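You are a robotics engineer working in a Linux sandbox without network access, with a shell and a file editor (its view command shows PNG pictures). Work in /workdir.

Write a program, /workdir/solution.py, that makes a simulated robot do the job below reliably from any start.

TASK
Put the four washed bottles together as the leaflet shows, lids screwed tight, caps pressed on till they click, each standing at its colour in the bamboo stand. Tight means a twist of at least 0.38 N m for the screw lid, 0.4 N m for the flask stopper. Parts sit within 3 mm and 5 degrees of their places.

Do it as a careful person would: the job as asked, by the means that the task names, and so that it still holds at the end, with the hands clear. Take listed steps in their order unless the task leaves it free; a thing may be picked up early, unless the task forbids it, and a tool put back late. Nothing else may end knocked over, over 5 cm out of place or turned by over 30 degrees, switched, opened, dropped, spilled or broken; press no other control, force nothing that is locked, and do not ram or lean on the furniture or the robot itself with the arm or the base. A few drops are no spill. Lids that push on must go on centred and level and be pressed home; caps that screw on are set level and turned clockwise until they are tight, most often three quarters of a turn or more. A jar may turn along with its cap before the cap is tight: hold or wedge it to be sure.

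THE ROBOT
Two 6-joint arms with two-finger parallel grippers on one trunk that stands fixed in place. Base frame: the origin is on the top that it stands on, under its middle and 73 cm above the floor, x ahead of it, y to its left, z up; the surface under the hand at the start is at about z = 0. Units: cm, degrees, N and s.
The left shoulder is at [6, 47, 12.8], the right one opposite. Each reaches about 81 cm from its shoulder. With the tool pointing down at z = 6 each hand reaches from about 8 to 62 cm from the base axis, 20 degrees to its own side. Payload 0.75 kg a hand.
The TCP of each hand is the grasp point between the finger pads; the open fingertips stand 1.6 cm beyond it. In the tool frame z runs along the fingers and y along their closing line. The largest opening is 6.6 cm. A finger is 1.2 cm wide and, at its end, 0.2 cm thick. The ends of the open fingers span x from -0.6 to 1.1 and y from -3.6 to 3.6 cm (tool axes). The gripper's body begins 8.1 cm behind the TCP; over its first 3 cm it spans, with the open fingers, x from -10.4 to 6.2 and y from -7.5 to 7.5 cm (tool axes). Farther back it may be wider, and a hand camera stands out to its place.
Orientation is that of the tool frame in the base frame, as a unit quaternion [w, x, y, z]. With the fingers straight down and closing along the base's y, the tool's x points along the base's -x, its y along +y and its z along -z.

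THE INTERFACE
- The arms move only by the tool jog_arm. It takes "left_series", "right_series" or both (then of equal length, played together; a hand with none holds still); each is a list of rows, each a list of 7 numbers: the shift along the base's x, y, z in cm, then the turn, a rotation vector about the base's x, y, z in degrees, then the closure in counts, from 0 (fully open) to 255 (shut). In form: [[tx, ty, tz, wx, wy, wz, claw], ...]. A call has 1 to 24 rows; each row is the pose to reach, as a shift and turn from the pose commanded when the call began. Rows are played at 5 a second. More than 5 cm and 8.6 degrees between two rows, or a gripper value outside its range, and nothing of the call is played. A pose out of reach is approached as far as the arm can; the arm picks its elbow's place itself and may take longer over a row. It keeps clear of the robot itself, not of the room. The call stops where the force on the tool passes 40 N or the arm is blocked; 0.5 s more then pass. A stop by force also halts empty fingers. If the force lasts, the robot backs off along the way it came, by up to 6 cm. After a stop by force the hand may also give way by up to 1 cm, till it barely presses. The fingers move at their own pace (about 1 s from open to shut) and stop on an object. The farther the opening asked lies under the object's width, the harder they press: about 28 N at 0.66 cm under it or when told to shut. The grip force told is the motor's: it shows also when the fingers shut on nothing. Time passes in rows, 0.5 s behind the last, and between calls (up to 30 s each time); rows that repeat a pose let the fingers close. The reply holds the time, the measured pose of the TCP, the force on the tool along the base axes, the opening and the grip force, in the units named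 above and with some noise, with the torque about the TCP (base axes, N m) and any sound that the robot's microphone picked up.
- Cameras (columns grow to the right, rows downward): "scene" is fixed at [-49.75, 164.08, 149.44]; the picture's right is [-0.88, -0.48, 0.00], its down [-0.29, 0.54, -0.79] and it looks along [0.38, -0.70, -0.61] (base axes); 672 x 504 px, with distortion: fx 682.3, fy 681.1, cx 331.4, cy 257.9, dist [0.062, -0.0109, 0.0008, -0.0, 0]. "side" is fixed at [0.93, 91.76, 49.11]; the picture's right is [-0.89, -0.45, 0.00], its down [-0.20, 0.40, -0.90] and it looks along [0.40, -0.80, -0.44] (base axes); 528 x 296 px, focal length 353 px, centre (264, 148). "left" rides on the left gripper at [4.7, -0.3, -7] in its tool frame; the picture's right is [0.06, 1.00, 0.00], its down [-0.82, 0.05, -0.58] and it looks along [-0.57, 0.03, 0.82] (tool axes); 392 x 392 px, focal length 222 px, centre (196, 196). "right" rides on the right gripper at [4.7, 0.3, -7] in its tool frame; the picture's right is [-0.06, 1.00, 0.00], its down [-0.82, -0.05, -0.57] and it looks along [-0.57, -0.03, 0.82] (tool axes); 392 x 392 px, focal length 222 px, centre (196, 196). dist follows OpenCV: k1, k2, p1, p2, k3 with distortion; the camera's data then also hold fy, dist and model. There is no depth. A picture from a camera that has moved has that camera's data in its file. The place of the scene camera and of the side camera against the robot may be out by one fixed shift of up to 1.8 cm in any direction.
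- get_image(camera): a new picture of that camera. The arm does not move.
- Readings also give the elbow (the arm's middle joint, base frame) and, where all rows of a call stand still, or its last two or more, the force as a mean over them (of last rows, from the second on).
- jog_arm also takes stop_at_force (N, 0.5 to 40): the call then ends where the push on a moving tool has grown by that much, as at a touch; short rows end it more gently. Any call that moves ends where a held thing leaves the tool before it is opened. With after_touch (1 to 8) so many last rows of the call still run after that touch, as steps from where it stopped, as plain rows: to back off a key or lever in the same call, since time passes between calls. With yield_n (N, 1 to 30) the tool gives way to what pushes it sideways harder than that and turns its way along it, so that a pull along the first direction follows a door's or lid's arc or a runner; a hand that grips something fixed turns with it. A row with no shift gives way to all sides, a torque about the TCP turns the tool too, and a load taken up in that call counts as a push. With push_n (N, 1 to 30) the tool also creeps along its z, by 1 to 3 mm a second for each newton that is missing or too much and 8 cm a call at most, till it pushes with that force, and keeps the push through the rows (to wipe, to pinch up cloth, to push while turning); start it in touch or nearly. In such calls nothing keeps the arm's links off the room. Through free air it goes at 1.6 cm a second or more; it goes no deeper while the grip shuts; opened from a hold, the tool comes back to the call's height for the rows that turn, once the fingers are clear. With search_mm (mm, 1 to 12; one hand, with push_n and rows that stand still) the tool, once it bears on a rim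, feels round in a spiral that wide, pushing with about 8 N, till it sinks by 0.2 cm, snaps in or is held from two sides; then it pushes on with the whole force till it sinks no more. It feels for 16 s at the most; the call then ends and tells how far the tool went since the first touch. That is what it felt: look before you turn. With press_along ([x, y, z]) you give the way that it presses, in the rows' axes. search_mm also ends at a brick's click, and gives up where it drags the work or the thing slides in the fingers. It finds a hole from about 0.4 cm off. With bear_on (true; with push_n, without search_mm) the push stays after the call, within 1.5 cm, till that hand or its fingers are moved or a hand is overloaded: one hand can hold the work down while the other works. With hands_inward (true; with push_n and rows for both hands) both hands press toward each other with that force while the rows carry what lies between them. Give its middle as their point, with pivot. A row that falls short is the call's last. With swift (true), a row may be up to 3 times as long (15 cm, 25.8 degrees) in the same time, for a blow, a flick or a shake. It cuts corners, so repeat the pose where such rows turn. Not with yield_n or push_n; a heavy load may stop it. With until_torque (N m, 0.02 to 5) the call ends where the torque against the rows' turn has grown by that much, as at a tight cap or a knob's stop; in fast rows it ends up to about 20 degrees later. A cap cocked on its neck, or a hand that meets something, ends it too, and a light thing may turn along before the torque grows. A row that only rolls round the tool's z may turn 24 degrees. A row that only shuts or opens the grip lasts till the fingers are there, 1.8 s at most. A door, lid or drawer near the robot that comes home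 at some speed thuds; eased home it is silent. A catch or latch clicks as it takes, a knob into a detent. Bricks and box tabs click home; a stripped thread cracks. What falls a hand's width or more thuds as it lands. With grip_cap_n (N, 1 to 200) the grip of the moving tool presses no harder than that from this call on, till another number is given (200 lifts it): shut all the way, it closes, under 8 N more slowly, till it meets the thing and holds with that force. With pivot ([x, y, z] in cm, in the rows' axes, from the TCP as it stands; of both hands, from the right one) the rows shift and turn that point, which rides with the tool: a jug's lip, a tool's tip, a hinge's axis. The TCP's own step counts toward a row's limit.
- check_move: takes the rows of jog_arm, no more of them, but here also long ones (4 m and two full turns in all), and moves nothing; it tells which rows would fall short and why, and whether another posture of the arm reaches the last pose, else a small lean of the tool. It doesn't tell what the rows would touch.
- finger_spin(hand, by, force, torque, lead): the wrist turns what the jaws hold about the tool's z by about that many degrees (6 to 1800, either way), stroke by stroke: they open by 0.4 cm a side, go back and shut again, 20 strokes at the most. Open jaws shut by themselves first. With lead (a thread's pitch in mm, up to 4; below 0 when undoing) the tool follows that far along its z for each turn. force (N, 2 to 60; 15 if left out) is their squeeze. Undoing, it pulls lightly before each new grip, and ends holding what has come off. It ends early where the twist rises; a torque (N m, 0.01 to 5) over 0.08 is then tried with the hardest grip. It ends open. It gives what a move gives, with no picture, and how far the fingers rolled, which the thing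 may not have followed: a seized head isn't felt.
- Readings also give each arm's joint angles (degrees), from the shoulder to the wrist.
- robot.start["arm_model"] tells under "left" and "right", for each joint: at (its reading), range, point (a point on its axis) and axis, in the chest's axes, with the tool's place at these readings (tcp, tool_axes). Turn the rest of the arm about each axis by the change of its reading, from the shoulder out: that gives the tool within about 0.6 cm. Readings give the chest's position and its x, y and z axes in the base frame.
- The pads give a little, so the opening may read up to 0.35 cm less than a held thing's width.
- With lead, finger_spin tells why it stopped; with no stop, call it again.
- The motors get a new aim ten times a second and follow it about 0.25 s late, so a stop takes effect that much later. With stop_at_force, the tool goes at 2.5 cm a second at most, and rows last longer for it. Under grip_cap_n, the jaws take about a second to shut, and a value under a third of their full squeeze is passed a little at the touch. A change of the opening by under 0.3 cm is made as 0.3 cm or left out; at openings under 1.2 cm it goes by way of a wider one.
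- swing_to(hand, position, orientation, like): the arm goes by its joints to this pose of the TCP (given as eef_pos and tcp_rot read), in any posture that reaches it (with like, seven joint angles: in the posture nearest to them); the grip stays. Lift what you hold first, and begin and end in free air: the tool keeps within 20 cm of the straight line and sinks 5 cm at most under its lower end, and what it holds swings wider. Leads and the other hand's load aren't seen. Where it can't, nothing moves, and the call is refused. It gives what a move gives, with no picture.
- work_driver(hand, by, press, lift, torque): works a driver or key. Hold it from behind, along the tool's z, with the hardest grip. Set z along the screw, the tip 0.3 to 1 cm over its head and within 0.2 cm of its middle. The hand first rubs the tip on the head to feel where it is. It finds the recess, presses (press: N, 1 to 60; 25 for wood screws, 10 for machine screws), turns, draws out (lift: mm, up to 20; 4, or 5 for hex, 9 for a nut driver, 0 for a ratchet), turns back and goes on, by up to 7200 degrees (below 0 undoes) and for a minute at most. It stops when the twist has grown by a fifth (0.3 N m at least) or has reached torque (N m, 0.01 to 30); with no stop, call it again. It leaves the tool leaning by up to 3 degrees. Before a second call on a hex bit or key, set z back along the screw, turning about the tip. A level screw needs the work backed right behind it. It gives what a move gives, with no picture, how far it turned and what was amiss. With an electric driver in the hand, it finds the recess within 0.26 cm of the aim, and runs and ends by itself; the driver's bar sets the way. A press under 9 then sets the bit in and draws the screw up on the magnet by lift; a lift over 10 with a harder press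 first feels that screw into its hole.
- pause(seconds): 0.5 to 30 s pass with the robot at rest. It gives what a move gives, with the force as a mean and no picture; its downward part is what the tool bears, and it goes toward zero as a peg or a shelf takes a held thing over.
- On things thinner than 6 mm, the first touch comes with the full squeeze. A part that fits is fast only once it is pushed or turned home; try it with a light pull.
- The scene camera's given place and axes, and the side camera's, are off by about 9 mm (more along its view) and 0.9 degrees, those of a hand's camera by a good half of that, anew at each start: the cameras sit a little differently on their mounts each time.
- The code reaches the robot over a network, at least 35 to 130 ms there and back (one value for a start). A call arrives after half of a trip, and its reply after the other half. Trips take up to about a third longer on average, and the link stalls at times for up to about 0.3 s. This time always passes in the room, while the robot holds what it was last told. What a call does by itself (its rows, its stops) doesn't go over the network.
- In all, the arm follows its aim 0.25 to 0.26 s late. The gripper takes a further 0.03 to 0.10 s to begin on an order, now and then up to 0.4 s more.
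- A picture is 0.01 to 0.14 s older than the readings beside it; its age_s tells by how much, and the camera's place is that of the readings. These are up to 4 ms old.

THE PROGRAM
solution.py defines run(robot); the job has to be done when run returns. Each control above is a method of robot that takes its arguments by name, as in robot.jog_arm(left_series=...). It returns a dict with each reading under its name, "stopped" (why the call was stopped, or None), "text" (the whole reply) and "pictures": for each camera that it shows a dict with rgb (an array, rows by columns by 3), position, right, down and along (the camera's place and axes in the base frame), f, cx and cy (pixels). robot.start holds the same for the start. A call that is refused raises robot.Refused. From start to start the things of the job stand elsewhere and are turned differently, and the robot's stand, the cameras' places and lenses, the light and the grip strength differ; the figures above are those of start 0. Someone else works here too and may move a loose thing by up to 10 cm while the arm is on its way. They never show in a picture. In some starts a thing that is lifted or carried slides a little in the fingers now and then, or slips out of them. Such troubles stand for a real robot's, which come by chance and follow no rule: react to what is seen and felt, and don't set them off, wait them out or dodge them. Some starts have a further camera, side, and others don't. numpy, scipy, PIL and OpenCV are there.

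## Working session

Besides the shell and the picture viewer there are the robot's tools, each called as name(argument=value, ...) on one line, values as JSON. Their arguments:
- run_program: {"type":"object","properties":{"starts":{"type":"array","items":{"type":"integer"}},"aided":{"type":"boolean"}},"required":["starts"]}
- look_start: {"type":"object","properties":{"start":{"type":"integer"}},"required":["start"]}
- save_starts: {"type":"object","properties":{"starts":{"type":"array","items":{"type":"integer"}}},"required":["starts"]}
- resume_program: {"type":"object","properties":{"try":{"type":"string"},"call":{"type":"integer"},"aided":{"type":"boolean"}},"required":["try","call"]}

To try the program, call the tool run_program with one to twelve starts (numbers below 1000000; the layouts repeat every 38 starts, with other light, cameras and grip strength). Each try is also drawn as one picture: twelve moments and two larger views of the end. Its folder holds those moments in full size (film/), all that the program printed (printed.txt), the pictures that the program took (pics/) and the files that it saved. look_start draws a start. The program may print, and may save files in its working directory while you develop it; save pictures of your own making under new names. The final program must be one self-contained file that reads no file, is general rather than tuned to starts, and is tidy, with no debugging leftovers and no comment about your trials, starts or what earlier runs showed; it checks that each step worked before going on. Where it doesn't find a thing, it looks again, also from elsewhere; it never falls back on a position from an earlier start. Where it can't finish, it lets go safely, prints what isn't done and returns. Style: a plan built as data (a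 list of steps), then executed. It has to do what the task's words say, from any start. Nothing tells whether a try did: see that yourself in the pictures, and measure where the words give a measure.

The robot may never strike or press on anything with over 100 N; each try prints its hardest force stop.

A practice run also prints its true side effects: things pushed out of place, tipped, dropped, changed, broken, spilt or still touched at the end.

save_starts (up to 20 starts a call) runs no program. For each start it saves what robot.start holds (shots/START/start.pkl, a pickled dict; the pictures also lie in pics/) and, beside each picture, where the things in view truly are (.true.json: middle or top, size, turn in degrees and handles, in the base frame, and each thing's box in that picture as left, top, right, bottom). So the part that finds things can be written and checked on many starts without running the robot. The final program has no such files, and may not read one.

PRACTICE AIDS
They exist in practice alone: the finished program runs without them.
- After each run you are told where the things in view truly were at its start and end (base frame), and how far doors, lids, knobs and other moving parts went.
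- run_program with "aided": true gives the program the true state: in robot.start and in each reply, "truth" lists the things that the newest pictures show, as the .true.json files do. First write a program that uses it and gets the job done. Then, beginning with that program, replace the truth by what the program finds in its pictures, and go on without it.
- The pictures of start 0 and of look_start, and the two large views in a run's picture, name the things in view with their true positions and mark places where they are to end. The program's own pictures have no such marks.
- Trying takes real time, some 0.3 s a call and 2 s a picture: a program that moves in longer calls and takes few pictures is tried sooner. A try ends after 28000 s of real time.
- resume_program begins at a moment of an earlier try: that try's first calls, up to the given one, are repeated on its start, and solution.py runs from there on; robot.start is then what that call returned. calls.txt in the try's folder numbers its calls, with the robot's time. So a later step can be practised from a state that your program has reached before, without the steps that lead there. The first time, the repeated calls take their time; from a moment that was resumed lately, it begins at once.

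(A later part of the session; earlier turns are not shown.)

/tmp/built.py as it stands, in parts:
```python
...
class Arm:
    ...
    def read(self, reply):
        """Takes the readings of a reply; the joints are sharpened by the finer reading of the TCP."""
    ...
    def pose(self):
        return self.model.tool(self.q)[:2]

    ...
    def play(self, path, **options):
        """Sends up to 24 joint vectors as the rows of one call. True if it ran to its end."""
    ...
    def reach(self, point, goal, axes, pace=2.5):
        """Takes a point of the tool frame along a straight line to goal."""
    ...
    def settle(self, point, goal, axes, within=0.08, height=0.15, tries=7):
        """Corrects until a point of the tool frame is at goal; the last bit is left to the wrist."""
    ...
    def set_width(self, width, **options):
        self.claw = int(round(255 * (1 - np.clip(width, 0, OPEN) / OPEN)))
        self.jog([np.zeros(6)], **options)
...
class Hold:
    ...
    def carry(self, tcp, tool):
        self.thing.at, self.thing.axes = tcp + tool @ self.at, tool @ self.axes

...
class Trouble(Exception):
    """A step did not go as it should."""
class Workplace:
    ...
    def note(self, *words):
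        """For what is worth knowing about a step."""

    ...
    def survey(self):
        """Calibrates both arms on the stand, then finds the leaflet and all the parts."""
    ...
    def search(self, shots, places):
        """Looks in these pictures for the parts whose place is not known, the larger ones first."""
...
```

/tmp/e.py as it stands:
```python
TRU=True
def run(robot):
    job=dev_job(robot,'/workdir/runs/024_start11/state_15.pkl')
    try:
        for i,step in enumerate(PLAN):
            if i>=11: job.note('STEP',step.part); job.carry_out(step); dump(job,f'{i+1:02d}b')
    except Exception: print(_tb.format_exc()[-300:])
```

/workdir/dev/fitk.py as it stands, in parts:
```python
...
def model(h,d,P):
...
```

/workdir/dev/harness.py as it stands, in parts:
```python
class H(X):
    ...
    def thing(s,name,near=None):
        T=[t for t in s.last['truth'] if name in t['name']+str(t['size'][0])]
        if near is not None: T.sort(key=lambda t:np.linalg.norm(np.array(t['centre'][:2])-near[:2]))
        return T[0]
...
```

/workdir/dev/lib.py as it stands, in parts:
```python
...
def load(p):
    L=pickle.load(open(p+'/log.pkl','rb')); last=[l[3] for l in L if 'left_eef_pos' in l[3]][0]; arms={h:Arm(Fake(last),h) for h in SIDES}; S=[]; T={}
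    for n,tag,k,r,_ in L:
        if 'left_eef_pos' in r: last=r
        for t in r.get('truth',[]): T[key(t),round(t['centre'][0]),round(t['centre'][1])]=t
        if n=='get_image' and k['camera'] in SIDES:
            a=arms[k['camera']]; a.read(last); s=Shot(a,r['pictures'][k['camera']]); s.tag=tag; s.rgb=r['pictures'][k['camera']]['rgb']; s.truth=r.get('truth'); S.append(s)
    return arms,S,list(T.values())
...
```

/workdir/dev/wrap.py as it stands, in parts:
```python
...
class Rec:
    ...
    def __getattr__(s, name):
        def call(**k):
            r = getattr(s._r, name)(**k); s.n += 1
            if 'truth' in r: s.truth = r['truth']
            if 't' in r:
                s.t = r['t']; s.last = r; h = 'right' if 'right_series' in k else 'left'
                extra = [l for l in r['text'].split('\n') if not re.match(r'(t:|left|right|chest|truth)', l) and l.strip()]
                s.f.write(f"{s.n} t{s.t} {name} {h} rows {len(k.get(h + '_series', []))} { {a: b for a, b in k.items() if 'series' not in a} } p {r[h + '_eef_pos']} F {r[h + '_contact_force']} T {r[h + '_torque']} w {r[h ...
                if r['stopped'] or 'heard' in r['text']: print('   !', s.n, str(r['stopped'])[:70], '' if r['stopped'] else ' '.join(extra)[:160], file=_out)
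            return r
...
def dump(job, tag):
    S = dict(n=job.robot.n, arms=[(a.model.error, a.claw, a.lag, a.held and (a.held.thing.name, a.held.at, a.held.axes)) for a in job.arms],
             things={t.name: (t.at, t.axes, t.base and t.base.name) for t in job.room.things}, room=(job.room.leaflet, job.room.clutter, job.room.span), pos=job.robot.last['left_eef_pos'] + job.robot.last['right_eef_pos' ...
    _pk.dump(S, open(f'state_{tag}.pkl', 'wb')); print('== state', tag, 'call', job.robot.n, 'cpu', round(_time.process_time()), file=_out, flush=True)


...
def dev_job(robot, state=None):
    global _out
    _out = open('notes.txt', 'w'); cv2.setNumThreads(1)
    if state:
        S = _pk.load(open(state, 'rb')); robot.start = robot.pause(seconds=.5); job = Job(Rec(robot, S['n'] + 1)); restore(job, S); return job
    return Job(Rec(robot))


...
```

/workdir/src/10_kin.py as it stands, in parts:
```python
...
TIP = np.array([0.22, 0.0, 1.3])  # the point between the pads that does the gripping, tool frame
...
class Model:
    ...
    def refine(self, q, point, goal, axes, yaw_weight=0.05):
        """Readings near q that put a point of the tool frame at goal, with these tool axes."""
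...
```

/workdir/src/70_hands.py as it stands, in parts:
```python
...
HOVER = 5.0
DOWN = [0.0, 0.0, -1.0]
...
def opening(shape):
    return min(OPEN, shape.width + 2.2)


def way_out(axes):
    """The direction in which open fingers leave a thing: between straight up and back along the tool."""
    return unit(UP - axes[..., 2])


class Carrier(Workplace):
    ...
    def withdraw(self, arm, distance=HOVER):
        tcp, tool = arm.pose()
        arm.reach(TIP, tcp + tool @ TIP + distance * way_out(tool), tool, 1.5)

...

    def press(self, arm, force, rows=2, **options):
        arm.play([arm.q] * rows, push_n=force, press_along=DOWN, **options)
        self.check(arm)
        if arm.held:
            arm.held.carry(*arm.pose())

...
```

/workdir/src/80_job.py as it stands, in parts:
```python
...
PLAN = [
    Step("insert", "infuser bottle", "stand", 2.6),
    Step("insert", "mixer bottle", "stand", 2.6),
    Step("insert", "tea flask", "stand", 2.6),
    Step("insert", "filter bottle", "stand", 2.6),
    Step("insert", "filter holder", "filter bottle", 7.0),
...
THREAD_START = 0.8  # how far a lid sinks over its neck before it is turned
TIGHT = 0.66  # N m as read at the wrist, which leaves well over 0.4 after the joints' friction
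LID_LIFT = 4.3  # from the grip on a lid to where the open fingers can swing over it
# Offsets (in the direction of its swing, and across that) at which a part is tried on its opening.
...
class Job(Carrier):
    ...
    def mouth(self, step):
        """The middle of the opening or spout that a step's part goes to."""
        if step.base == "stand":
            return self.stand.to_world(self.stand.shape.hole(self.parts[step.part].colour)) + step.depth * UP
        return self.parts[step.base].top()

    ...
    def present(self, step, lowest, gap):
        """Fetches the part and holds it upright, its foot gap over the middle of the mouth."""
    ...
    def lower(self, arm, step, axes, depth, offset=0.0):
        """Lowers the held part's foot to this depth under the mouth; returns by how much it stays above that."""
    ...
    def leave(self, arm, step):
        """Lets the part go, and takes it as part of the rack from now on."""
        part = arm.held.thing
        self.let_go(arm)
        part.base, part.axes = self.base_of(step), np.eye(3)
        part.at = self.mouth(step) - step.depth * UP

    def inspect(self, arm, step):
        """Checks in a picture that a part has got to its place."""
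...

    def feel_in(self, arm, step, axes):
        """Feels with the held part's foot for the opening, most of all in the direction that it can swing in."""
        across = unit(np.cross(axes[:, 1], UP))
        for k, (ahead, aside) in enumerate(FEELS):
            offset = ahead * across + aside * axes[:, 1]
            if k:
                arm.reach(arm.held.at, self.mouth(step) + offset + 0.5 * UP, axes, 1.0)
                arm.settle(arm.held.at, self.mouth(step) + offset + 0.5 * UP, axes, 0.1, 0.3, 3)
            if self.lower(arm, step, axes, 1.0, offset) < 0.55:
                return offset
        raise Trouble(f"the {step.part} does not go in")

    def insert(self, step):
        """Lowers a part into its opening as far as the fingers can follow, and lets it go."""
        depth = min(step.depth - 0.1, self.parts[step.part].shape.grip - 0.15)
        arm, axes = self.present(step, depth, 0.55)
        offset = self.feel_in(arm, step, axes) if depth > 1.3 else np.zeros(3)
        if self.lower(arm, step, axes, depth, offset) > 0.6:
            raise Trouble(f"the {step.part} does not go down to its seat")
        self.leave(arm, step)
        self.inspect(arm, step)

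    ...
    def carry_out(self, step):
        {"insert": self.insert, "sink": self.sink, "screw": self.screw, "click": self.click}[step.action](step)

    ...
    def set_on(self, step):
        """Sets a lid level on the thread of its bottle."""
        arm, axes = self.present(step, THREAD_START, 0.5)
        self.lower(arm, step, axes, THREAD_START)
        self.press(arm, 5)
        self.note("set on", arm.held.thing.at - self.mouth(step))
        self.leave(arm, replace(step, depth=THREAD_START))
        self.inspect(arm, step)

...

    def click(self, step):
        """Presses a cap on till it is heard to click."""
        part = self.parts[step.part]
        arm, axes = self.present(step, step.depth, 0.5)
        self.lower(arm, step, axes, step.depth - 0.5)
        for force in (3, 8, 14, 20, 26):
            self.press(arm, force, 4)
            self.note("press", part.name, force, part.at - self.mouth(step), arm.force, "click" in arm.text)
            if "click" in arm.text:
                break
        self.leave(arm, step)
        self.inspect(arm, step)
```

```bash
cd /workdir && cat src/30_see.py src/35_find.py
```

```text
# --------------------------------------------------------------------------- measuring in pictures

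FOCAL, CENTRE, SIZE = 222.3, 195.5, 392
HUES = {"green": (132, 32, .28), "blue": (220, 22, .33), "red": (357, 15, .42), "yellow": (46, 8, .5), "wood": (32, 9, .26)}


def project(eye, axes, points):
    local = (points - eye) @ axes
    return FOCAL * local[..., :2] / np.maximum(local[..., 2:], 0.3) + CENTRE


def sample(layer, pixels):
    """Values of a picture layer between its pixels."""
    flat = np.clip(pixels.reshape(-1, 2), -2, SIZE + 1).astype(np.float32)
    grid = np.vstack([flat, np.zeros((256 - len(flat) % 256, 2), np.float32)]).reshape(-1, 256, 2)
    values = cv2.remap(layer, grid[..., 0], grid[..., 1], cv2.INTER_LINEAR, borderMode=cv2.BORDER_CONSTANT)
    return values.reshape(-1, *layer.shape[2:])[:len(flat)].reshape(*pixels.shape[:-1], *layer.shape[2:])


def blurred(layer, sigma):
    return cv2.GaussianBlur(layer.astype(np.float32), (0, 0), sigma)


def ramp(value, low, high):
    return np.clip((value - low) / (high - low), 0, 1).astype(np.float32)


def ridges(image):
    """For each pixel on an edge, the doubled angle of its normal as a vector up to 1 long."""
    right, down = (cv2.Sobel(image, cv2.CV_32F, *way, scale=0.25) for way in ((1, 0), (0, 1)))
    xx, xy, yy = (right * right).sum(2), (right * down).sum(2), (down * down).sum(2)
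    power = xx + yy + 1e-9
    weight = power / cv2.dilate(power, np.ones((3, 3), np.uint8)) / (power + 0.06 ** 2)
    return np.dstack([(xx - yy) * weight, 2 * xy * weight])


def finger_corners(width, way):
    """One finger as its camera sees it: outer edge, the two corners of the tip, inner edge (tool frame)."""
    return np.array([[1.437, 1.758, -2.0], [0.715, 0.18, 1.6], [0.715, 0, 1.6], [-0.267, 0, 1.6],
                     [-2.498, 0.618, -4.5]]) * [1, way, 1] + [0, way * width / 2, 0]


class View:
    """What a hand camera can see at these joint readings, past fingers that are this far apart."""

    def __init__(self, model, q, width):
        self.model, self.q, self.width = model, q, width
        self.eye, self.axes = model.camera(q)
        self.mask_fingers()

    def mask_fingers(self):
        free = np.ones((SIZE, SIZE), np.uint8)
        for way in (-1, 1):
            outer, *tip, inner = project(*self.model.mount(), finger_corners(self.width, way))
            beyond = inner + unit(inner - tip[-1]) * 500
            side = CENTRE + way * 900
            cv2.fillPoly(free, [np.int32([(side, outer[1]), outer, *tip, beyond, (side, beyond[1])])], 0)
        free[[0, -1]] = free[:, [0, -1]] = 0
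        self.free = cv2.erode(free, np.ones((7, 7), np.uint8))

    def pixels(self, points):
        return project(self.eye, self.axes, points)

    def shows(self, points):
        return (sample(self.free, self.pixels(points)) > 0.9) & ((points - self.eye) @ self.axes[:, 2] > 2)

    def rays(self, pixels):
        return np.concatenate([(pixels - CENTRE) / FOCAL, np.ones(pixels.shape[:-1] + (1,))], -1) @ self.axes.T

    def on_level(self, pixels, height):
        rays = self.rays(pixels)
        return self.eye + rays * ((height - self.eye[2]) / np.minimum(rays[..., 2:], -0.05))

    def shift(self, step):
        self.eye, self.axes = self.eye + step[:3], spin(step[3:]) @ self.axes


class Shot(View):
    """A picture of a hand camera, with the table's colour made white."""

    def __init__(self, arm, picture):
        eye, axes, slope = slopes(lambda q: arm.model.camera(q, np.zeros(20)), arm.q)
        told = np.array(picture["position"]), np.c_[picture["right"], picture["down"], picture["along"]]
        weight = 1 / np.repeat([0.03, 0.08], 3)
        slope, miss = slope * weight[:, None], difference(*told, eye, axes) * weight
        super().__init__(arm.model, arm.q + np.linalg.solve(slope.T @ slope + np.eye(6) / 0.2 ** 2, slope.T @ miss), arm.width)
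        rgb = picture["rgb"]
        soft = blurred(rgb, 1.0)
        high, low = soft.max(2), soft.min(2)
        grey = (high - low < 0.35 * high) & (high < 250) & (self.free > 0)
        grey &= high >= np.percentile(high[grey], 40) if grey.sum() > 500 else False
        white = np.median(soft[grey], 0) if grey.any() else np.full(3, 180, np.float32)
        self.image = blurred(rgb / white, 0.7)
        self.ridges = ridges(self.image)
        hue, strength, value = cv2.split(cv2.cvtColor(blurred(rgb / white, 0.8), cv2.COLOR_RGB2HSV))
        tints = {colour: ramp(np.abs((hue - middle + 180) % 360 - 180), spread * 1.25, spread * 0.75)
                 * ramp(strength, least - 0.08, least + 0.08) * ramp(value, 0.06, 0.14)
                 for colour, (middle, spread, least) in HUES.items()}
        tints["wood"] *= ramp(strength, 0.76, 0.66)
        tints["black"] = ramp(value, 0.62, 0.48) * ramp(strength * value, 0.12, 0.07)
        busy = np.sqrt(blurred((value - blurred(value, 2)) ** 2, 1.6))
        tints["plain"] = ramp(strength * value, 0.14, 0.08) * ramp(busy, 0.012, 0.035)
        self.tints = {colour: (layer * 255).astype(np.uint8) for colour, layer in tints.items()}

    def tint(self, colour):
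        return self.tints[colour] * np.float32(1 / 255)


def normals_of(eye, axes, points, tangents):
    pixels = project(eye, axes, points)
    along = unit(project(eye, axes, points + 0.01 * tangents) - pixels)
    return pixels, np.c_[-along[:, 1], along[:, 0]]


def profiles(layer, pixels, normals, reach):
    """A layer's values across each edge, in half pixels, averaged a little along it."""
    steps = np.arange(-reach - 1, reach + 1.01, 0.5)
    line = pixels[:, None] + steps[:, None] * normals[:, None]
    along = np.c_[-normals[:, 1], normals[:, 0]][:, None]
    return steps[1:-1], sum(sample(layer, line + k * along) for k in (-1, 0, 1)) / 3


def peaks(steps, contrast):
    """Place and height of the best peak in each row, nearer ones preferred; height 0 if there is none."""
    inner = contrast[:, 1:-1]
    local = (inner >= contrast[:, :-2]) & (inner >= contrast[:, 2:])
    best = (inner * local * (1 - 0.6 * (steps[1:-1] / steps[-1]) ** 2)).argmax(1)
    rows = np.arange(len(best))
    left, top, right = (contrast[rows, best + k] for k in range(3))
    place = steps[best + 1] + 0.25 * np.clip((left - right) / np.minimum(left - 2 * top + right, -1e-9), -1, 1)
    return place, top * local[rows, best]


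def visible_outline(shot, thing, others):
    """The edge points of a thing that should show in a picture, and their tangents (world frame)."""
    eye = thing.to_own(shot.eye)
    points, tangents = thing.shape.outline(eye, 3.5 * np.linalg.norm(eye) / FOCAL)
    keep = shot.shows(thing.to_world(points))
    keep[keep] = ~thing.shape.hides(points[keep], eye, -0.04)
    points, tangents = thing.to_world(points[keep]), tangents[keep] @ thing.axes.T
    keep = ~hidden(shot, points, [other for other in others if other is not thing])
    return points[keep], tangents[keep]


def hidden(shot, points, things, margin=0.12):
    out = np.zeros(len(points), bool)
    rays = unit(points - shot.eye)
    for thing in things:
        middle = thing.to_world([0, 0, thing.shape.height / 2]) - shot.eye
        size = math.hypot(thing.shape.radius, thing.shape.height / 2) + margin
        near = (rays @ middle) ** 2 > middle @ middle - size ** 2
        if near.any():
            out[near] |= thing.shape.hides(thing.to_own(points[near]), thing.to_own(shot.eye), margin)
    return out


class Edges:
    """Where the outline of a thing was found in a picture, searched within reach pixels."""

    def __init__(self, shot, thing, others, reach):
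        self.shot, self.thing = shot, thing
        points, tangents = visible_outline(shot, thing, others)
        pixels, normals = normals_of(shot.eye, shot.axes, points, tangents)
        steps, values = profiles(shot.image, pixels, normals, reach)
        place, contrast = peaks(steps, np.linalg.norm(values[:, 2:] - values[:, :-2], axis=2))
        found = pixels + place[:, None] * normals
        keep = (contrast > 0.025) & (sample(shot.free, found) > 0.9)
        self.expected, self.points = len(points), thing.to_own(points[keep])
        self.normals, self.found, self.trust = normals[keep], found[keep], np.minimum(contrast[keep] / 0.1, 1)

    def misses(self):
        """World points, their misses in pixels, and how these grow as the points move."""
        shot, points = self.shot, self.thing.to_world(self.points)
        pixels = shot.pixels(points)
        depth = np.maximum((points - shot.eye) @ shot.axes[:, 2], 0.3)
        growth = np.c_[self.normals * FOCAL, -(self.normals * (pixels - CENTRE)).sum(1)] / depth[:, None]
        return points, ((pixels - self.found) * self.normals).sum(1), growth @ shot.axes.T

    def weights(self, miss, scale):
        return self.trust / (1 + (miss / scale) ** 2) / 0.8 ** 2

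    def agreement(self):
        """How many of the expected edge points lie on an edge, and their share."""
        count = float((self.trust * (np.abs(self.misses()[1]) < 0.9)).sum())
        return count, count / max(self.expected, 1)


def motion_rows(points, growth, pivot):
    return np.hstack([growth, np.radians(np.cross(points - pivot, growth))])


def fit(shots, thing, others, freedom, pivot=None, reaches=(5, 3, 2, 1.5)):
    """Moves a thing onto its edges. freedom's rows are the motions allowed, each one standard error long.

    Returns how many edge points agree in the end, their share, and the variance left of each freedom.
    """
    pivot = (thing.at if pivot is None else pivot).copy()
    freedom = np.asarray(freedom, float)
    used = np.zeros(len(freedom))
    for reach in reaches:
        found = [Edges(shot, thing, others, reach) for shot in shots]
        for _ in range(3):
            normal, pull = np.eye(len(freedom)), used.copy()
            for edges in found:
                points, miss, growth = edges.misses()
                rows = motion_rows(points, growth, pivot) @ freedom.T
                weighted = rows.T * edges.weights(miss, reach / 3.5)
                normal, pull = normal + weighted @ rows, pull + weighted @ miss
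            step = -np.linalg.solve(normal, pull)
            thing.shift(step @ freedom, pivot)
            used, pivot = used + step, pivot + (step @ freedom)[:3]
    count = sum(edges.agreement()[0] for edges in found)
    return count, count / max(sum(edges.expected for edges in found), 1), np.diag(np.linalg.inv(normal))


def lock(shot, thing, others, span):
    """Shifts a thing on its level, by up to span, to where its outline lies best on edges. Returns how well (up to 1)."""
    step = np.linalg.norm(thing.to_world([0, 0, thing.shape.height]) - shot.eye) / FOCAL
    for span, step in ((span, max(step, span / 16)), (1.2 * max(step, span / 16), step / 2)):
        points, tangents = visible_outline(shot, thing, others)
        if len(points) < 8:
            return 0.0
        points, tangents = points[::len(points) // 120 + 1], tangents[::len(points) // 120 + 1]
        x, y = normals_of(shot.eye, shot.axes, points, tangents)[1].T
        steps = np.arange(-round(span / step), round(span / step) + 1) * step
        shifts = np.stack(np.meshgrid(steps, steps, [0.0]), -1).reshape(-1, 3)
        pixels = shot.pixels(points + shifts[:, None])
        matches = ((sample(shot.ridges, pixels) * np.c_[x * x - y * y, 2 * x * y]).sum(2) * sample(shot.free, pixels)).mean(1)
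        best = (matches - 0.04 * (shifts ** 2).sum(1) / span ** 2).argmax()
        thing.at = thing.at + shifts[best]
    return float(matches[best])


def anneal(score, starts, spread, rng, rounds=7, keep=25):
    """Random search for the best score, beginning with these candidates and narrowing as it goes."""
    for step in range(rounds):
        best = starts[np.argsort(-score(starts))[:keep]]
        jitter = rng.normal(size=(30 * keep, starts.shape[1])) * spread * 0.72 ** step
        starts = np.vstack([best, np.repeat(best, 30, 0) + jitter])
    values = score(starts)
    return starts[values.argmax()], values.max()


# --------------------------------------------------------------------------- calibrating the arms

def fit_mount(shots):
    """Finds the camera's place on its gripper from the outline of the fingers."""
    model = shots[0].model
    corners = [(finger_corners(shots[0].width, way), way) for way in (-1, 1)]
    points, tangents = joined([(edge[0], edge[1] * way) for c, way in corners for edge in (
        stroke(c[2], c[3], 5, 0.22), stroke(c[3], c[4], 24, 0.04), stroke(c[0], c[1], 24, 0.06))])
    greys = [shot.image.mean(2) for shot in shots]
    soft = blurred(np.clip(np.max(greys, 0), 0.3, 0.65), 2)
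    shifts = np.stack(np.meshgrid(*[np.arange(-1.35, 1.36, 0.15)] * 3), -1).reshape(-1, 1, 3)
    normals = normals_of(model.lens, model.lens_axes, points, tangents)[1]
    pixels = np.clip(project(model.lens + shifts, model.lens_axes, points), 5, SIZE - 6)
    error = np.zeros(20)
    error[14:17] = shifts[(sample(soft, pixels + 4 * normals) - sample(soft, pixels - 4 * normals)).sum(1).argmax(), 0]
    for reach in (8, 5, 3, 2, 2, 2):
        lens, axes = model.mount(error)
        pixels, normals = normals_of(lens, axes, points, tangents)
        depth = (points - lens) @ axes[:, 2]
        growth = (np.c_[normals * FOCAL, -(normals * (pixels - CENTRE)).sum(1)] / depth[:, None]) @ axes.T
        rows = motion_rows(points, growth, lens)
        normal = np.diag(Model.SPREAD[14:] ** -2.0)
        pull = normal @ error[14:]
        for grey in greys:
            steps, values = profiles(grey, pixels, normals, reach)
            place, contrast = peaks(steps, (values[:, 2:] - values[:, :-2]) * (values[:, :-2] < 0.7))
            good = (contrast > 0.05) & (pixels > reach + 2).all(1) & (pixels < SIZE - reach - 3).all(1)
            weighted = rows.T * good / (1 + (place * 4 / reach) ** 2) / (0.1 * len(greys))
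            normal, pull = normal + weighted @ rows, pull + weighted @ place
        error[14:] -= np.linalg.solve(normal, pull)
    model.error[14:] = model.prior[14:] = error[14:]
    model.prior_weight[14:, 14:] = normal
    for shot in shots:
        shot.mask_fingers()


def spot_stand(shot, stand, doubt, rng):
    """Finds the stand by its colours, then turns and shifts the picture's camera to fit its edges.

    doubt is how far (degrees) the camera may be turned. A stand not yet found is put where it is seen.
    """
    shape, top = stand.shape, stand.shape.height
    along = np.linspace(-17, 17, 11)
    layers = [(blurred(shot.tint("wood"), 1.5), [(x, y, top) for x in along for y in (-2.7, 0.3, 3.6)], 1.0),
              (blurred(shot.tint("wood"), 1.5), [(x, y, 2) for x in along for y in (-8, 8)]
               + [(x, y, 2) for x in (-21, 21) for y in (-3, -1, 1, 3)], -1.0)]
    layers += [(blurred(shot.tint(colour), 2.5), [(x + d, shape.MARK_Y, top) for d in (-1.5, 0, 1.5)], 3.0)
               for colour, (x, _) in shape.HOLES.items()]
    wrist = shot.model.tool(shot.q)[3]

    def score(guess):
        turn = np.swapaxes(spin(guess[:, 3:]), 1, 2)
        total = -0.5 * (guess[:, 3:] ** 2).sum(1) / doubt ** 2
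        for layer, points, weight in layers:
            world = np.array(points) @ about(2, -guess[:, 2]) + np.c_[guess[:, :2], np.zeros(len(guess))][:, None]
            total += weight * sample(layer, shot.pixels((world - wrist) @ np.swapaxes(turn, 1, 2) + wrist)).sum(1)
        return total

    count = 5000
    turns = rng.normal(size=(count, 3)) * doubt
    if stand.at is None:
        wood = np.argwhere(cv2.erode(shot.tint("wood") * shot.free, np.ones((3, 3))) > 0.7)[:, ::-1]
        if len(wood) < 300:
            return 0
        places = np.c_[shot.on_level(wood[rng.integers(len(wood), size=count)].astype(float), top)[:, :2],
                       rng.uniform(-180, 180, count)]
        turns *= 0.3
    else:
        yaw = math.degrees(math.atan2(stand.axes[1, 0], stand.axes[0, 0]))
        places = np.r_[stand.at[:2], yaw] + rng.normal(size=(count, 3)) * 0.4 * doubt
    spread = np.r_[1.5, 1.5, 4, np.full(3, doubt * 0.5)] * (1 if stand.at is None else 0.6)
    guess = anneal(score, np.c_[places, turns], spread, rng, rounds=9)[0]
    seen = Thing(stand.name, stand.colour, shape, np.r_[guess[:2], 0], about(2, guess[2]))
    flat = seen.at, seen.axes
    seen.shift(np.r_[0, 0, 0, -guess[3:]], wrist)
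    agreeing, share, _ = fit([shot], seen, [], np.diag([1, 1, 1, 3, 3, 3]), shot.eye, (8, 6, 4, 3, 2, 1.5))
    if agreeing < 70 or share < 0.42:
        return 0
    if stand.at is None:
        stand.at, stand.axes = flat
    shot.eye, shot.axes = stand.to_world(seen.to_own(shot.eye)), stand.axes @ seen.axes.T @ shot.axes
    return agreeing


def adjust(shots, things, reaches):
    """Fits the arms' errors, the cameras' poses and the things' places on the table to all edges at once."""
    models = list({shot.model.side: shot.model for shot in shots}.values())
    blocks, size = {}, 0
    for item, length in [(m, 20) for m in models] + [(t, 3) for t in things] + [(s, 6) for s in shots]:
        blocks[id(item)], size = np.arange(size, size + length), size + length
    stray = np.repeat([0.06, 0.12], 3)
    for reach in reaches:
        found = [Edges(shot, thing, things, reach) for shot in shots for thing in things
                 if shot.shows(thing.to_world([[0, 0, 0], [0, 0, thing.shape.height], [8, 0, 3], [-8, 0, 3]])).any()]
        for turn in range(3):
            normal, pull = np.eye(size) * 1e-3, np.zeros(size)

            def add(items, rows, miss, weights):
                index = np.concatenate([blocks[id(item)] for item in items])
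                normal[np.ix_(index, index)] += (rows.T * weights) @ rows
                pull[index] += (rows.T * weights) @ miss

            for edges in found:
                points, miss, growth = edges.misses()
                rows = np.hstack([motion_rows(points, growth, edges.thing.at)[:, [0, 1, 5]],
                                  -motion_rows(points, growth, edges.shot.eye)])
                add([edges.thing, edges.shot], rows, miss, edges.weights(miss, reach / 3.5))
            for shot in shots:
                eye, axes, slope = slopes(lambda error: shot.model.camera(shot.q, error), shot.model.error)
                miss = difference(shot.eye, shot.axes, eye, axes)
                shot.stray = np.linalg.norm(miss / stray)
                add([shot.model, shot], np.hstack([-slope, np.eye(6)]), miss, stray ** -2 / (1 + (shot.stray / 6) ** 2))
            for model in models:
                index = blocks[id(model)]
                normal[np.ix_(index, index)] += model.prior_weight
                pull[index] += model.prior_weight @ (model.error - model.prior)
            step = -np.linalg.solve(normal, pull)
            for model in models:
                model.error += step[blocks[id(model)]]
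            for thing in things:
                x, y, yaw = step[blocks[id(thing)]]
                thing.shift(np.array([x, y, 0, 0, 0, yaw]), thing.at)
            for shot in shots:
                shot.shift(step[blocks[id(shot)]])


def fit_arms(shots, stand):
    """Fits the arms' errors and the stand's place to the camera poses that spot_stand found."""
    models = list({shot.model.side: shot.model for shot in shots}.values())
    size, stray = 20 * len(models) + 3, np.repeat([0.15, 0.3], 3)
    for turn in range(8):
        normal, pull = np.eye(size) * 1e-3, np.zeros(size)
        for shot in shots:
            eye, axes, slope = slopes(lambda error: shot.model.camera(shot.q, error), shot.model.error)
            miss = difference(shot.eye, shot.axes, eye, axes)
            rows = np.zeros((6, size))
            first = 20 * models.index(shot.model)
            rows[:, first:first + 20] = -slope
            rows[:, -3:] = np.c_[np.eye(6)[:, :2], np.r_[np.radians(np.cross(UP, shot.eye - stand.at)), UP]]
            shot.stray = np.linalg.norm(miss / stray)
            weighted = rows.T * stray ** -2 / (1 + (shot.stray / max(4, 60 / 2 ** turn)) ** 2)
            normal, pull = normal + weighted @ rows, pull + weighted @ miss
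        for k, model in enumerate(models):
            normal[20 * k:20 * k + 20, 20 * k:20 * k + 20] += model.prior_weight
            pull[20 * k:20 * k + 20] += model.prior_weight @ (model.error - model.prior)
        step = -np.linalg.solve(normal, pull)
        for k, model in enumerate(models):
            model.error += step[20 * k:20 * k + 20]
        poses = [(stand.to_own(shot.eye), stand.axes.T @ shot.axes) for shot in shots]
        stand.shift(np.array([step[-3], step[-2], 0, 0, 0, step[-1]]), stand.at)
        for shot, (eye, axes) in zip(shots, poses):
            shot.eye, shot.axes = stand.to_world(eye), stand.axes @ axes


# --------------------------------------------------------------------------- finding things

def post_points(x, y, radius, height):
    return np.vstack([ring(radius, z, 12, x, y)[0] for z in (0, height)])


def hull_points(thing, margin=0.35):
    shape = thing.shape
    if isinstance(shape, StandShape):
        return thing.to_world([(x * 18.9, y * 5.1, z) for x in (-1, 1) for y in (-1, 1) for z in (0, 3.6)])
    return thing.to_world(np.vstack([ring(r + margin, z + margin * (z > 0), 12)[0] for r, z in shape.outer]))


def unexplained(shot, bodies):
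    """The pixels that neither the fingers nor any of these convex bodies (sets of points) cover."""
    mask = shot.free.copy()
    for points in bodies:
        ahead = (points - shot.eye) @ shot.axes[:, 2] > 1
        if ahead.any():
            pixels = np.clip(shot.pixels(points), -5000, 5000)
            cv2.fillConvexPoly(mask, cv2.convexHull(pixels.astype(np.int32)), 0)
    return cv2.erode(mask, np.ones((3, 3), np.uint8))


def colour_template(shape):
    """Points (across, towards the eye, up) that lie within a standing shape's outline, and just beyond it."""
    heights = np.linspace(0, shape.height, 2 * int(shape.height / 4.5) + 5)[1::2]
    inside = [(x * r, y * r, z) for z, r in zip(heights, shape.radius_at(heights)) for x, y in ((-.7, 0), (.7, 0), (0, .8))]
    top = shape.outer[shape.outer[:, 0] > 0.6 * shape.radius][-1]
    inside += [(x * top[0], -0.65 * top[0], top[1]) for x in (-0.35, 0.35)]
    beyond = shape.radius + 0.8
    outside = [(way * beyond, 0, z) for z in heights for way in (-1, 1)]
    outside += [(x * beyond, y * (beyond + 0.2), z) for x in (-0.3, 0.3) for y, z in ((-1, shape.height), (1, 0))]
    return np.array(inside), np.array(outside)


def likeness(views, thing, places):
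    """For each place, how far the thing's colour fills its outline and ends there (up to 1), and each view's say."""
    templates, scores, says = colour_template(thing.shape), [], []
    for shot, mask in views:
        towards = unit((shot.eye - places) * [1, 1, 0])
        frames = np.stack([np.cross(UP, towards), towards, np.broadcast_to(UP, towards.shape)], 1)
        means, shares = [], []
        for template in templates:
            points = places[:, None] + template @ frames
            pixels = shot.pixels(points)
            seen = sample(mask, pixels) * ((points - shot.eye) @ shot.axes[:, 2] > 2)
            means.append((sample(shot.tints[thing.colour], pixels) / 255 * seen).sum(1) / np.maximum(seen.sum(1), 1))
            shares.append(seen.mean(1))
        scores.append(means[0] - means[1])
        says.append(shares[0] ** 2 * shares[1] * np.minimum(1, 40 / np.linalg.norm(places - shot.eye, axis=1)) ** 3)
    scores, says = np.array(scores), np.array(says)
    return (scores * says).sum(0) / (says.sum(0) + 0.05), says


def coloured_places(views, thing, places):
    """Those of the places where the middle of the thing would show its colour in the views that see it."""
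    points, total, count = places + thing.shape.height / 2 * UP, 0, 0.01
    for shot, mask in views:
        pixels = shot.pixels(points)
        seen = sample(mask, pixels) * ((points - shot.eye) @ shot.axes[:, 2] > 2)
        tint = cv2.dilate(shot.tints[thing.colour], np.ones((5, 5), np.uint8))
        total, count = total + sample(tint, pixels) / 255 * seen, count + seen
    return places[total / count > 0.4]


def best_place(views, thing, places, others):
    """Where among these places a thing most likely stands, and how well it fits there (0.3 and more is good)."""
    places, best = coloured_places(views, thing, places), (None, 0.0)
    if not len(places):
        return best
    scores, says = likeness(views, thing, places)
    for _ in range(4):
        index = scores.argmax()
        if scores[index] < 0.15:
            break
        fits, say = [], says[:, index]
        chosen = [k for k in np.argsort(-say)[:5] if say[k] > 0.15 * say.max()]
        for k in chosen:
            probe = Thing(thing.name, thing.colour, thing.shape, places[index].copy())
            fits.append([lock(views[k][0], probe, others, 1.5), *probe.at])
        match, *place = np.average(fits, 0, say[chosen])
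        if math.sqrt(scores[index]) * match > best[1]:
            best = np.array(place), math.sqrt(scores[index]) * match
        scores[np.linalg.norm(places - places[index], axis=1) < 2.5] = 0
    return best


def point_cloud(shots):
    """Printed and other distinct spots that two pictures share."""
    sift, matcher, features, cloud = cv2.SIFT_create(900), cv2.BFMatcher(), [], [np.zeros((0, 3))]
    for shot in shots:
        spots, looks = sift.detectAndCompute(np.clip(shot.image.mean(2) * 170, 0, 255).astype(np.uint8), shot.free)
        if len(spots) < 5:
            continue
        rays = unit(shot.rays(np.array([spot.pt for spot in spots]) - 0.25))
        for eye, other_rays, other_looks in features:
            base = shot.eye - eye
            if 5 < np.linalg.norm(base) < 35:
                pairs = np.array([(a.queryIdx, a.trainIdx) for a, b in matcher.knnMatch(looks, other_looks, k=2)
                                  if a.distance < 0.8 * b.distance], int).reshape(-1, 2)
                mine, theirs = rays[pairs[:, 0]], other_rays[pairs[:, 1]]
                normal = np.cross(mine, theirs)
                square = np.maximum((normal ** 2).sum(1), 1e-9)
                near, far = ((np.cross(-base, ray) * normal).sum(1) / square for ray in (theirs, mine))
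                good = (np.abs(normal @ base) < 0.008 * near * np.sqrt(square)) & (square > 0.02) & (near > 10) & (far > 10)
                cloud.append((shot.eye + mine * near[:, None])[good])
        features.append((shot.eye, rays, looks))
    return np.vstack(cloud)


def find_leaflet(cloud, stand, rng):
    """The middle of the leaflet's lower edge and its axes (x pointing behind it), from its printed spots."""
    points = cloud[(cloud[:, 2] > 3) & (cloud[:, 2] < 30) & (cloud[:, 0] > stand.at[0])]
    if len(points) < 30:
        return None
    triples = points[rng.integers(len(points), size=(500, 3))]
    normals = unit(np.cross(triples[:, 1] - triples[:, 0], triples[:, 2] - triples[:, 0]))
    near = (np.abs(normals @ points.T - (normals * triples[:, 0]).sum(1)[:, None]) < 0.4) & normals.any(1)[:, None]
    points = points[near[near.sum(1).argmax()]]
    middle = points.mean(0)
    normal = np.linalg.svd(points - middle, full_matrices=False)[2][2]
    behind = unit(normal * [1, 1, 0]) * np.sign(normal[0])
    along = np.cross(UP, behind)
    slope = np.cross(normal, along)
    foot = middle - slope * middle[2] / slope[2]
    return foot + along * np.percentile((points - foot) @ along, [1, 99]).mean(), np.c_[behind, along, UP]
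```

```bash
cd /workdir && tail -n 22 runs/029_start11/log.txt | cut -c1-260; tail -n 16 runs/029_start11/notes.txt | cut -c1-200; ls runs/029_start11 runs/029_start11/dbg | tail -30
```

```text
741 t1003.0 jog_arm left rows 5 {} p [44.65, 24.63, 22.77] F [0.1, 0.5, -3.9] T [-0.1, -0.07, -0.01] w 5.33 None 
743 t1004.2 jog_arm left rows 1 {} p [44.62, 24.67, 22.88] F [-0.3, 0.8, -3.9] T [-0.09, -0.1, -0.01] w 6.6 None 
744 t1008.1 jog_arm left rows 16 {} p [22.14, 55.85, 7.59] F [4.0, 1.7, 0.9] T [-0.06, 0.1, 0.01] w 6.6 None 
746 t1009.2 jog_arm left rows 2 {} p [22.03, 55.65, 5.51] F [0.2, -0.7, 2.7] T [0.02, 0.14, -0.02] w 6.6 None 
747 t1010.9 jog_arm left rows 5 {} p [22.14, 55.74, 2.58] F [0.5, 0.1, 3.7] T [-0.11, 0.14, 0.03] w 6.6 None 
749 t1011.8 jog_arm left rows 1 {} p [22.33, 55.78, 2.58] F [0.9, -0.5, -0.2] T [-0.06, 0.16, 0.05] w 6.6 None 
751 t1013.5 jog_arm left rows 1 {} p [22.38, 55.8, 2.6] F [0.2, 1.5, 0.2] T [-0.05, 0.15, 0.02] w 5.69 None 
752 t1014.9 jog_arm left rows 4 {} p [22.32, 55.81, 5.52] F [-0.2, 0.6, -5.4] T [0.01, -0.09, 0.03] w 5.69 None 
754 t1019.9 jog_arm left rows 19 {} p [39.0, 11.78, 23.69] F [-5.2, 5.6, -5.0] T [-0.1, -0.07, 0.01] w 5.69 None 
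756 t1021.8 jog_arm left rows 5 {} p [44.01, 15.4, 22.53] F [-5.4, 4.9, -3.4] T [0.11, 0.09, -0.01] w 5.69 None 
757 t1022.8 jog_arm left rows 2 {} p [44.11, 15.32, 22.1] F [4.5, -2.8, 3.1] T [0.09, 0.14, -0.04] w 5.69 None 
759 t1023.8 jog_arm left rows 1 {} p [43.8, 15.25, 21.94] F [8.3, -5.5, 3.5] T [-0.03, 0.08, 0.01] w 5.69 None 
760 t1025.6 jog_arm left rows 6 {} p [43.9, 15.25, 18.92] F [7.4, -5.6, 2.3] T [0.07, 0.14, 0.0] w 5.69 None 
761 t1027.0 jog_arm left rows 4 {'push_n': 3, 'press_along': [0.0, 0.0, -1.0]} p [43.97, 15.13, 18.68] F [5.0, -3.6, 8.8] T [0.16, 0.27, -0.01] w 5.69 None 
762 t1028.4 jog_arm left rows 4 {'push_n': 8, 'press_along': [0.0, 0.0, -1.0]} p [43.96, 15.12, 18.68] F [3.3, -2.3, 9.3] T [0.18, 0.31, 0.01] w 5.69 None 
763 t1029.8 jog_arm left rows 4 {'push_n': 14, 'press_along': [0.0, 0.0, -1.0]} p [43.96, 15.11, 18.61] F [2.8, -3.0, 14.8] T [0.17, 0.24, -0.01] w 5.69 None 
764 t1031.2 jog_arm left rows 4 {'push_n': 20, 'press_along': [0.0, 0.0, -1.0]} p [44.03, 14.98, 18.46] F [2.3, -1.4, 20.9] T [0.17, 0.4, -0.02] w 5.69 None heard: snap
765 t1032.8 jog_arm left rows 4 {'push_n': 26, 'press_along': [0.0, 0.0, -1.0]} p [44.23, 14.83, 18.38] F [2.5, -2.1, 29.1] T [0.13, 0.33, 0.01] w 5.69 None 
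766 t1033.8 jog_arm left rows 1 {} p [44.06, 15.13, 15.61] F [0.0, 0.3, 2.2] T [0.01, 0.15, 0.0] w 6.6 None 
767 t1035.4 jog_arm left rows 5 {} p [43.8, 15.41, 19.37] F [-0.1, -0.2, -3.4] T [-0.14, -0.1, -0.02] w 6.6 None 
769 t1036.7 jog_arm left rows 1 {} p [43.78, 15.43, 19.46] F [-1.9, 1.3, 0.1] T [-0.12, -0.09, 0.02] w 5.69 None 
770 t1039.8 jog_arm left rows 13 {} p [26.9, 9.12, 16.84] F [-3.8, 4.4, -3.2] T [-0.11, -0.06, -0.04] w 6.53 stopped in row 12 (left hand): the force on the tool passed its limit at 53 N (the readings are from after the stop); the commanded pose is now the mea
 755 1019.9 measure stopper [-0.10 -0.00 0.04] 0.61 46.12 0.74 | true [-0.29 -0.54 0.24] tilt 0 yaw 99.0
 758 1022.8 held red cup [-0.02 -0.02 0.01] [0.03 -0.14 -0.00] 0.67 | true [-0.19 -0.47 0.15] tilt 0 yaw 50.0
 758 1022.8 measure stopper [-0.20 -0.09 0.07] 0.72 14.32 0.84 | true [-0.09 -0.45 0.17] tilt 0 yaw 99.0
 760 1025.6 lower red cup [0.12 0.01 -0.12] [7.40 -5.60 2.30]
 761 1027.0 press red cup 3 [0.19 -0.10 -2.86] [5.00 -3.60 8.80] False
 762 1028.4 press red cup 8 [0.20 -0.12 -2.87] [3.30 -2.30 9.30] False
 763 1029.8 press red cup 14 [0.24 -0.17 -2.93] [2.80 -3.00 14.80] False
   ! 764 None heard: snap
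 764 1031.2 press red cup 20 [0.37 -0.33 -3.10] [2.30 -1.40 20.90] False
 765 1032.8 press red cup 26 [0.60 -0.51 -3.17] [2.50 -2.10 29.10] False
 768 1035.4 measure stopper [0.00 0.00 0.00] 0.00 0.00 0.00 | true [0.01 -0.45 0.17] tilt 0 yaw 99.0
 768 1035.4 inspect red cup [0.09 0.01 -0.00] 1.10 0.55 59.41 0.68 | true [-0.12 -0.45 0.22] tilt 0 yaw 49.0
== state 17b call 768 cpu 10
 768 1035.4 STEP blue cap
 768 1035.4 plan blue cap 1.64 left 16.00 None
   ! 770 stopped in row 12 (left hand): the force on the tool passed its limit  
0728_measure.jpg
0728_measure.pkl
0731_held.jpg
0731_held.pkl
0731_measure.jpg
0731_measure.pkl
0742_inspect.jpg
0742_inspect.pkl
0742_measure.jpg
0742_measure.pkl
0745_measure.jpg
0745_measure.pkl
0748_measure.jpg
0748_measure.pkl
0750_measure.jpg
0750_measure.pkl
0753_held.jpg
0753_held.pkl
0755_held.jpg
0755_held.pkl
0755_measure.jpg
0755_measure.pkl
0758_held.jpg
0758_held.pkl
0758_measure.jpg
0758_measure.pkl
0768_inspect.jpg
0768_inspect.pkl
0768_measure.jpg
0768_measure.pkl
```

```bash
cd /workdir && python3 - <<'E'
import re
p='src/70_hands.py'; s=open(p).read()
s=s.replace('''        part = arm.held.thing
        arm.held.carry(*arm.pose())
        arm.set_width(opening(part.shape))
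        arm.held = None
        self.withdraw(arm)
''','''        """Opens the fingers and backs them off the part."""
        part, (tcp, tool) = arm.held.thing, arm.pose()
        arm.held.carry(tcp, tool)
        arm.set_width(opening(part.shape))
        arm.held = None
        clear = tcp + tool @ TIP + HOVER * way_out(tool)
        arm.reach(TIP, clear, tool, 1.5)
        arm.settle(TIP, clear, tool, 0.8, 0.6, 3)
''')
s=s.replace('''    def press(self, arm, force, rows=2, **options):
        arm.play([arm.q] * rows, push_n=force, press_along=DOWN, **options)
''','''    def press(self, arm, force, rows=2, q=None):
        arm.play([arm.q if q is None else q] * rows, push_n=force, press_along=DOWN)
''')
open(p,'w').write(s)
p='src/80_job.py'; s=open(p).read()
a=s.index('    def click(self, step):')
s=s[:a]+'''    def press_home(self, arm, step, point, axes):
        """Presses harder and harder, a point of the tool frame kept over the mouth. True as soon as a click is heard."""
        for force in PRESSES:
            tcp, tool = arm.pose()
            goal = np.r_[self.mouth(step)[:2], (tcp + tool @ point)[2]]
            self.press(arm, force, 4, arm.model.refine(arm.q, point, goal, axes))
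            self.note("press", step.part, force, arm.pose()[0] + arm.pose()[1] @ point - self.mouth(step), arm.force)
            if clicked := re.search("heard:.*(snap|click)", arm.text):
                break
        self.press(arm, 2, 4)
        return bool(clicked)

    def click(self, step):
        """Presses a cap on till it is heard to click."""
        arm, axes = self.present(step, step.depth, 0.5)
        self.feel_in(arm, step, axes, 1.0)
        self.lower(arm, step, axes, step.depth - 0.5)
        clicked = self.press_home(arm, step, arm.held.at, axes)
        self.leave(arm, step)
        self.inspect(arm, step)
        if not clicked:
            raise Trouble(f"the {step.part} did not click")
'''
s=s.replace('''def feel_in(self, arm, step, axes):''','''def feel_in(self, arm, step, axes, depth):''')
s=s.replace('''if self.lower(arm, step, axes, 1.0, offset) < 0.55:''','''if self.lower(arm, step, axes, depth, offset) < 0.55:''')
s=s.replace('''self.feel_in(arm, step, axes) if depth''','''self.feel_in(arm, step, axes, 1.0) if depth''')
s=s.replace('''        self.lower(arm, step, axes, THREAD_START)
        self.press(arm, 5)
        self.note("set on", arm.held.thing.at - self.mouth(step))
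''','''        self.feel_in(arm, step, axes, THREAD_START + 0.1)
        self.press(arm, 5)
        self.note("set on", arm.held.thing.at - self.mouth(step))
''')
s=s.replace('''LID_LIFT = 4.3''','''PRESSES = (8, 14, 19, 24, 29, 34)
LID_LIFT = 4.3''')
open(p,'w').write(s)
E
python3 - <<'E'
import pickle,glob
d=pickle.load(open('/workdir/runs/029_start11/dbg/0758_held.pkl','rb'))
for t in d['truth'][:16]: print(str(t)[:170])
E
cat /tmp/e_main.py; cat dev/mk.sh; ls runs/029_start11; df -h /workdir | tail -1; du -sh runs
```

```text
{'name': 'bamboo bottle stand', 'centre': [43.3, 11.1, 1.7], 'size': [37.0, 9.4, 3.4], 'yaw': 80.0, 'tilt': 0, 'foot_top_z': [0.0, 3.4]}
{'name': 'infuser bottle', 'centre': [40.5, -2.2, 8.8], 'size': [5.6, 5.6, 16.0], 'yaw': -163.0, 'tilt': 0, 'foot_top_z': [0.8, 16.8]}
{'name': 'mixer bottle', 'centre': [42.2, 6.7, 8.3], 'size': [5.8, 5.8, 15.0], 'yaw': 36.0, 'tilt': 0, 'foot_top_z': [0.8, 15.8]}
{'name': 'tea flask', 'centre': [43.7, 15.6, 9.1], 'size': [5.8, 5.8, 16.5], 'yaw': 32.0, 'tilt': 0, 'foot_top_z': [0.8, 17.3]}
{'name': 'filter bottle', 'centre': [45.4, 24.4, 9.3], 'size': [5.4, 5.4, 17.0], 'yaw': 127.0, 'tilt': 0, 'foot_top_z': [0.8, 17.8]}
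{'name': 'filter holder', 'centre': [45.4, 24.4, 14.9], 'size': [4.5, 4.5, 8.2], 'yaw': -125.0, 'tilt': 0, 'foot_top_z': [10.8, 19.0]}
{'name': 'screw lid', 'centre': [40.5, -2.2, 17.8], 'size': [5.6, 5.6, 4.6], 'yaw': 173.0, 'tilt': 0, 'foot_top_z': [15.5, 20.1]}
{'name': 'spout cap', 'centre': [31.1, 27.4, 1.0], 'size': [3.1, 3.1, 1.9], 'yaw': -131.0, 'tilt': 0, 'foot_top_z': [0.0, 1.9]}
{'name': 'screw lid', 'centre': [42.2, 6.7, 16.7], 'size': [5.8, 5.8, 4.4], 'yaw': 64.0, 'tilt': 0, 'foot_top_z': [14.5, 19.0]}
{'name': 'spout cap', 'centre': [20.0, 10.3, 1.0], 'size': [3.1, 3.1, 1.9], 'yaw': 71.0, 'tilt': 0, 'foot_top_z': [0.0, 1.9]}
{'name': 'flask stopper', 'centre': [43.7, 15.6, 17.4], 'size': [5.0, 5.0, 2.9], 'yaw': 99.0, 'tilt': 0, 'foot_top_z': [16.0, 18.9]}
{'name': 'flask cup', 'centre': [43.9, 15.7, 21.2], 'size': [5.8, 5.8, 3.5], 'yaw': 50.0, 'tilt': 0, 'foot_top_z': [19.5, 23.0]}
{'name': 'screw lid', 'centre': [45.4, 24.4, 18.8], 'size': [5.4, 5.4, 4.6], 'yaw': 150.0, 'tilt': 0, 'foot_top_z': [16.5, 21.1]}
{'name': 'spout cap', 'centre': [45.4, 24.4, 20.6], 'size': [3.1, 3.1, 1.9], 'yaw': 45.0, 'tilt': 0, 'foot_top_z': [19.6, 21.5]}
{'name': 'leaflet', 'centre': [66.0, 12.4, 13.3], 'size': [42.0, 19.3, 26.5], 'yaw': -90.0, 'tilt': 0, 'foot_top_z': [0.0, 26.5]}
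def run(robot):
    job=dev_job(robot)
    try:
        job.survey(); dump(job,'00')
        for i,step in enumerate(PLAN[:11]):
            job.note('STEP',step.part); job.carry_out(step); dump(job,f'{i+1:02d}')
    except Exception: print(_tb.format_exc()[-90:])
cd /workdir; cat src/*.py dev/wrap.py /tmp/e.py > solution.py; python3 -m pyflakes solution.py 2>/dev/null | head; python3 -c "import ast;ast.parse(open('solution.py').read())"
calls.txt
dbg
film
film.png
log.txt
notes.txt
pics
printed.txt
solution.py
state_12b.pkl
state_13b.pkl
state_14b.pkl
state_15b.pkl
state_16b.pkl
state_17b.pkl
/dev/vda        252G  2.3G   79G   3% /
771M	runs
```

```bash
cd /workdir && python3 - <<'E'
p='dev/wrap.py'; s=open(p).read()
s=s.replace("if 'truth' in r: s.truth = r['truth']","""if 'truth' in r:
                s.truth = r['truth']
                if name == 'get_image':
                    with open('truth.txt', 'a') as f: f.write(repr((s.n, [(t['name'], t.get('centre'), t.get('size'), t.get('tilt'), t.get('yaw')) for t in s.truth])) + '\\n')""")
open(p,'w').write(s)
E
cat > /tmp/e_main.py <<'E'
def run(robot):
    job=dev_job(robot)
    try:
        job.survey(); dump(job,'00')
        for i,step in enumerate(PLAN):
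            job.note('STEP',step.part); job.carry_out(step); dump(job,f'{i+1:02d}')
        print('ALL DONE', job.robot.n, job.robot.t)
    except Exception: print(job.robot.n, _tb.format_exc()[-90:]); dump(job,'x'); [job.robot.get_image(camera=c) for c in ('left','right','scene')]
E
cp /tmp/e_main.py /tmp/e.py; sh dev/mk.sh
```

```text
(no output)
```

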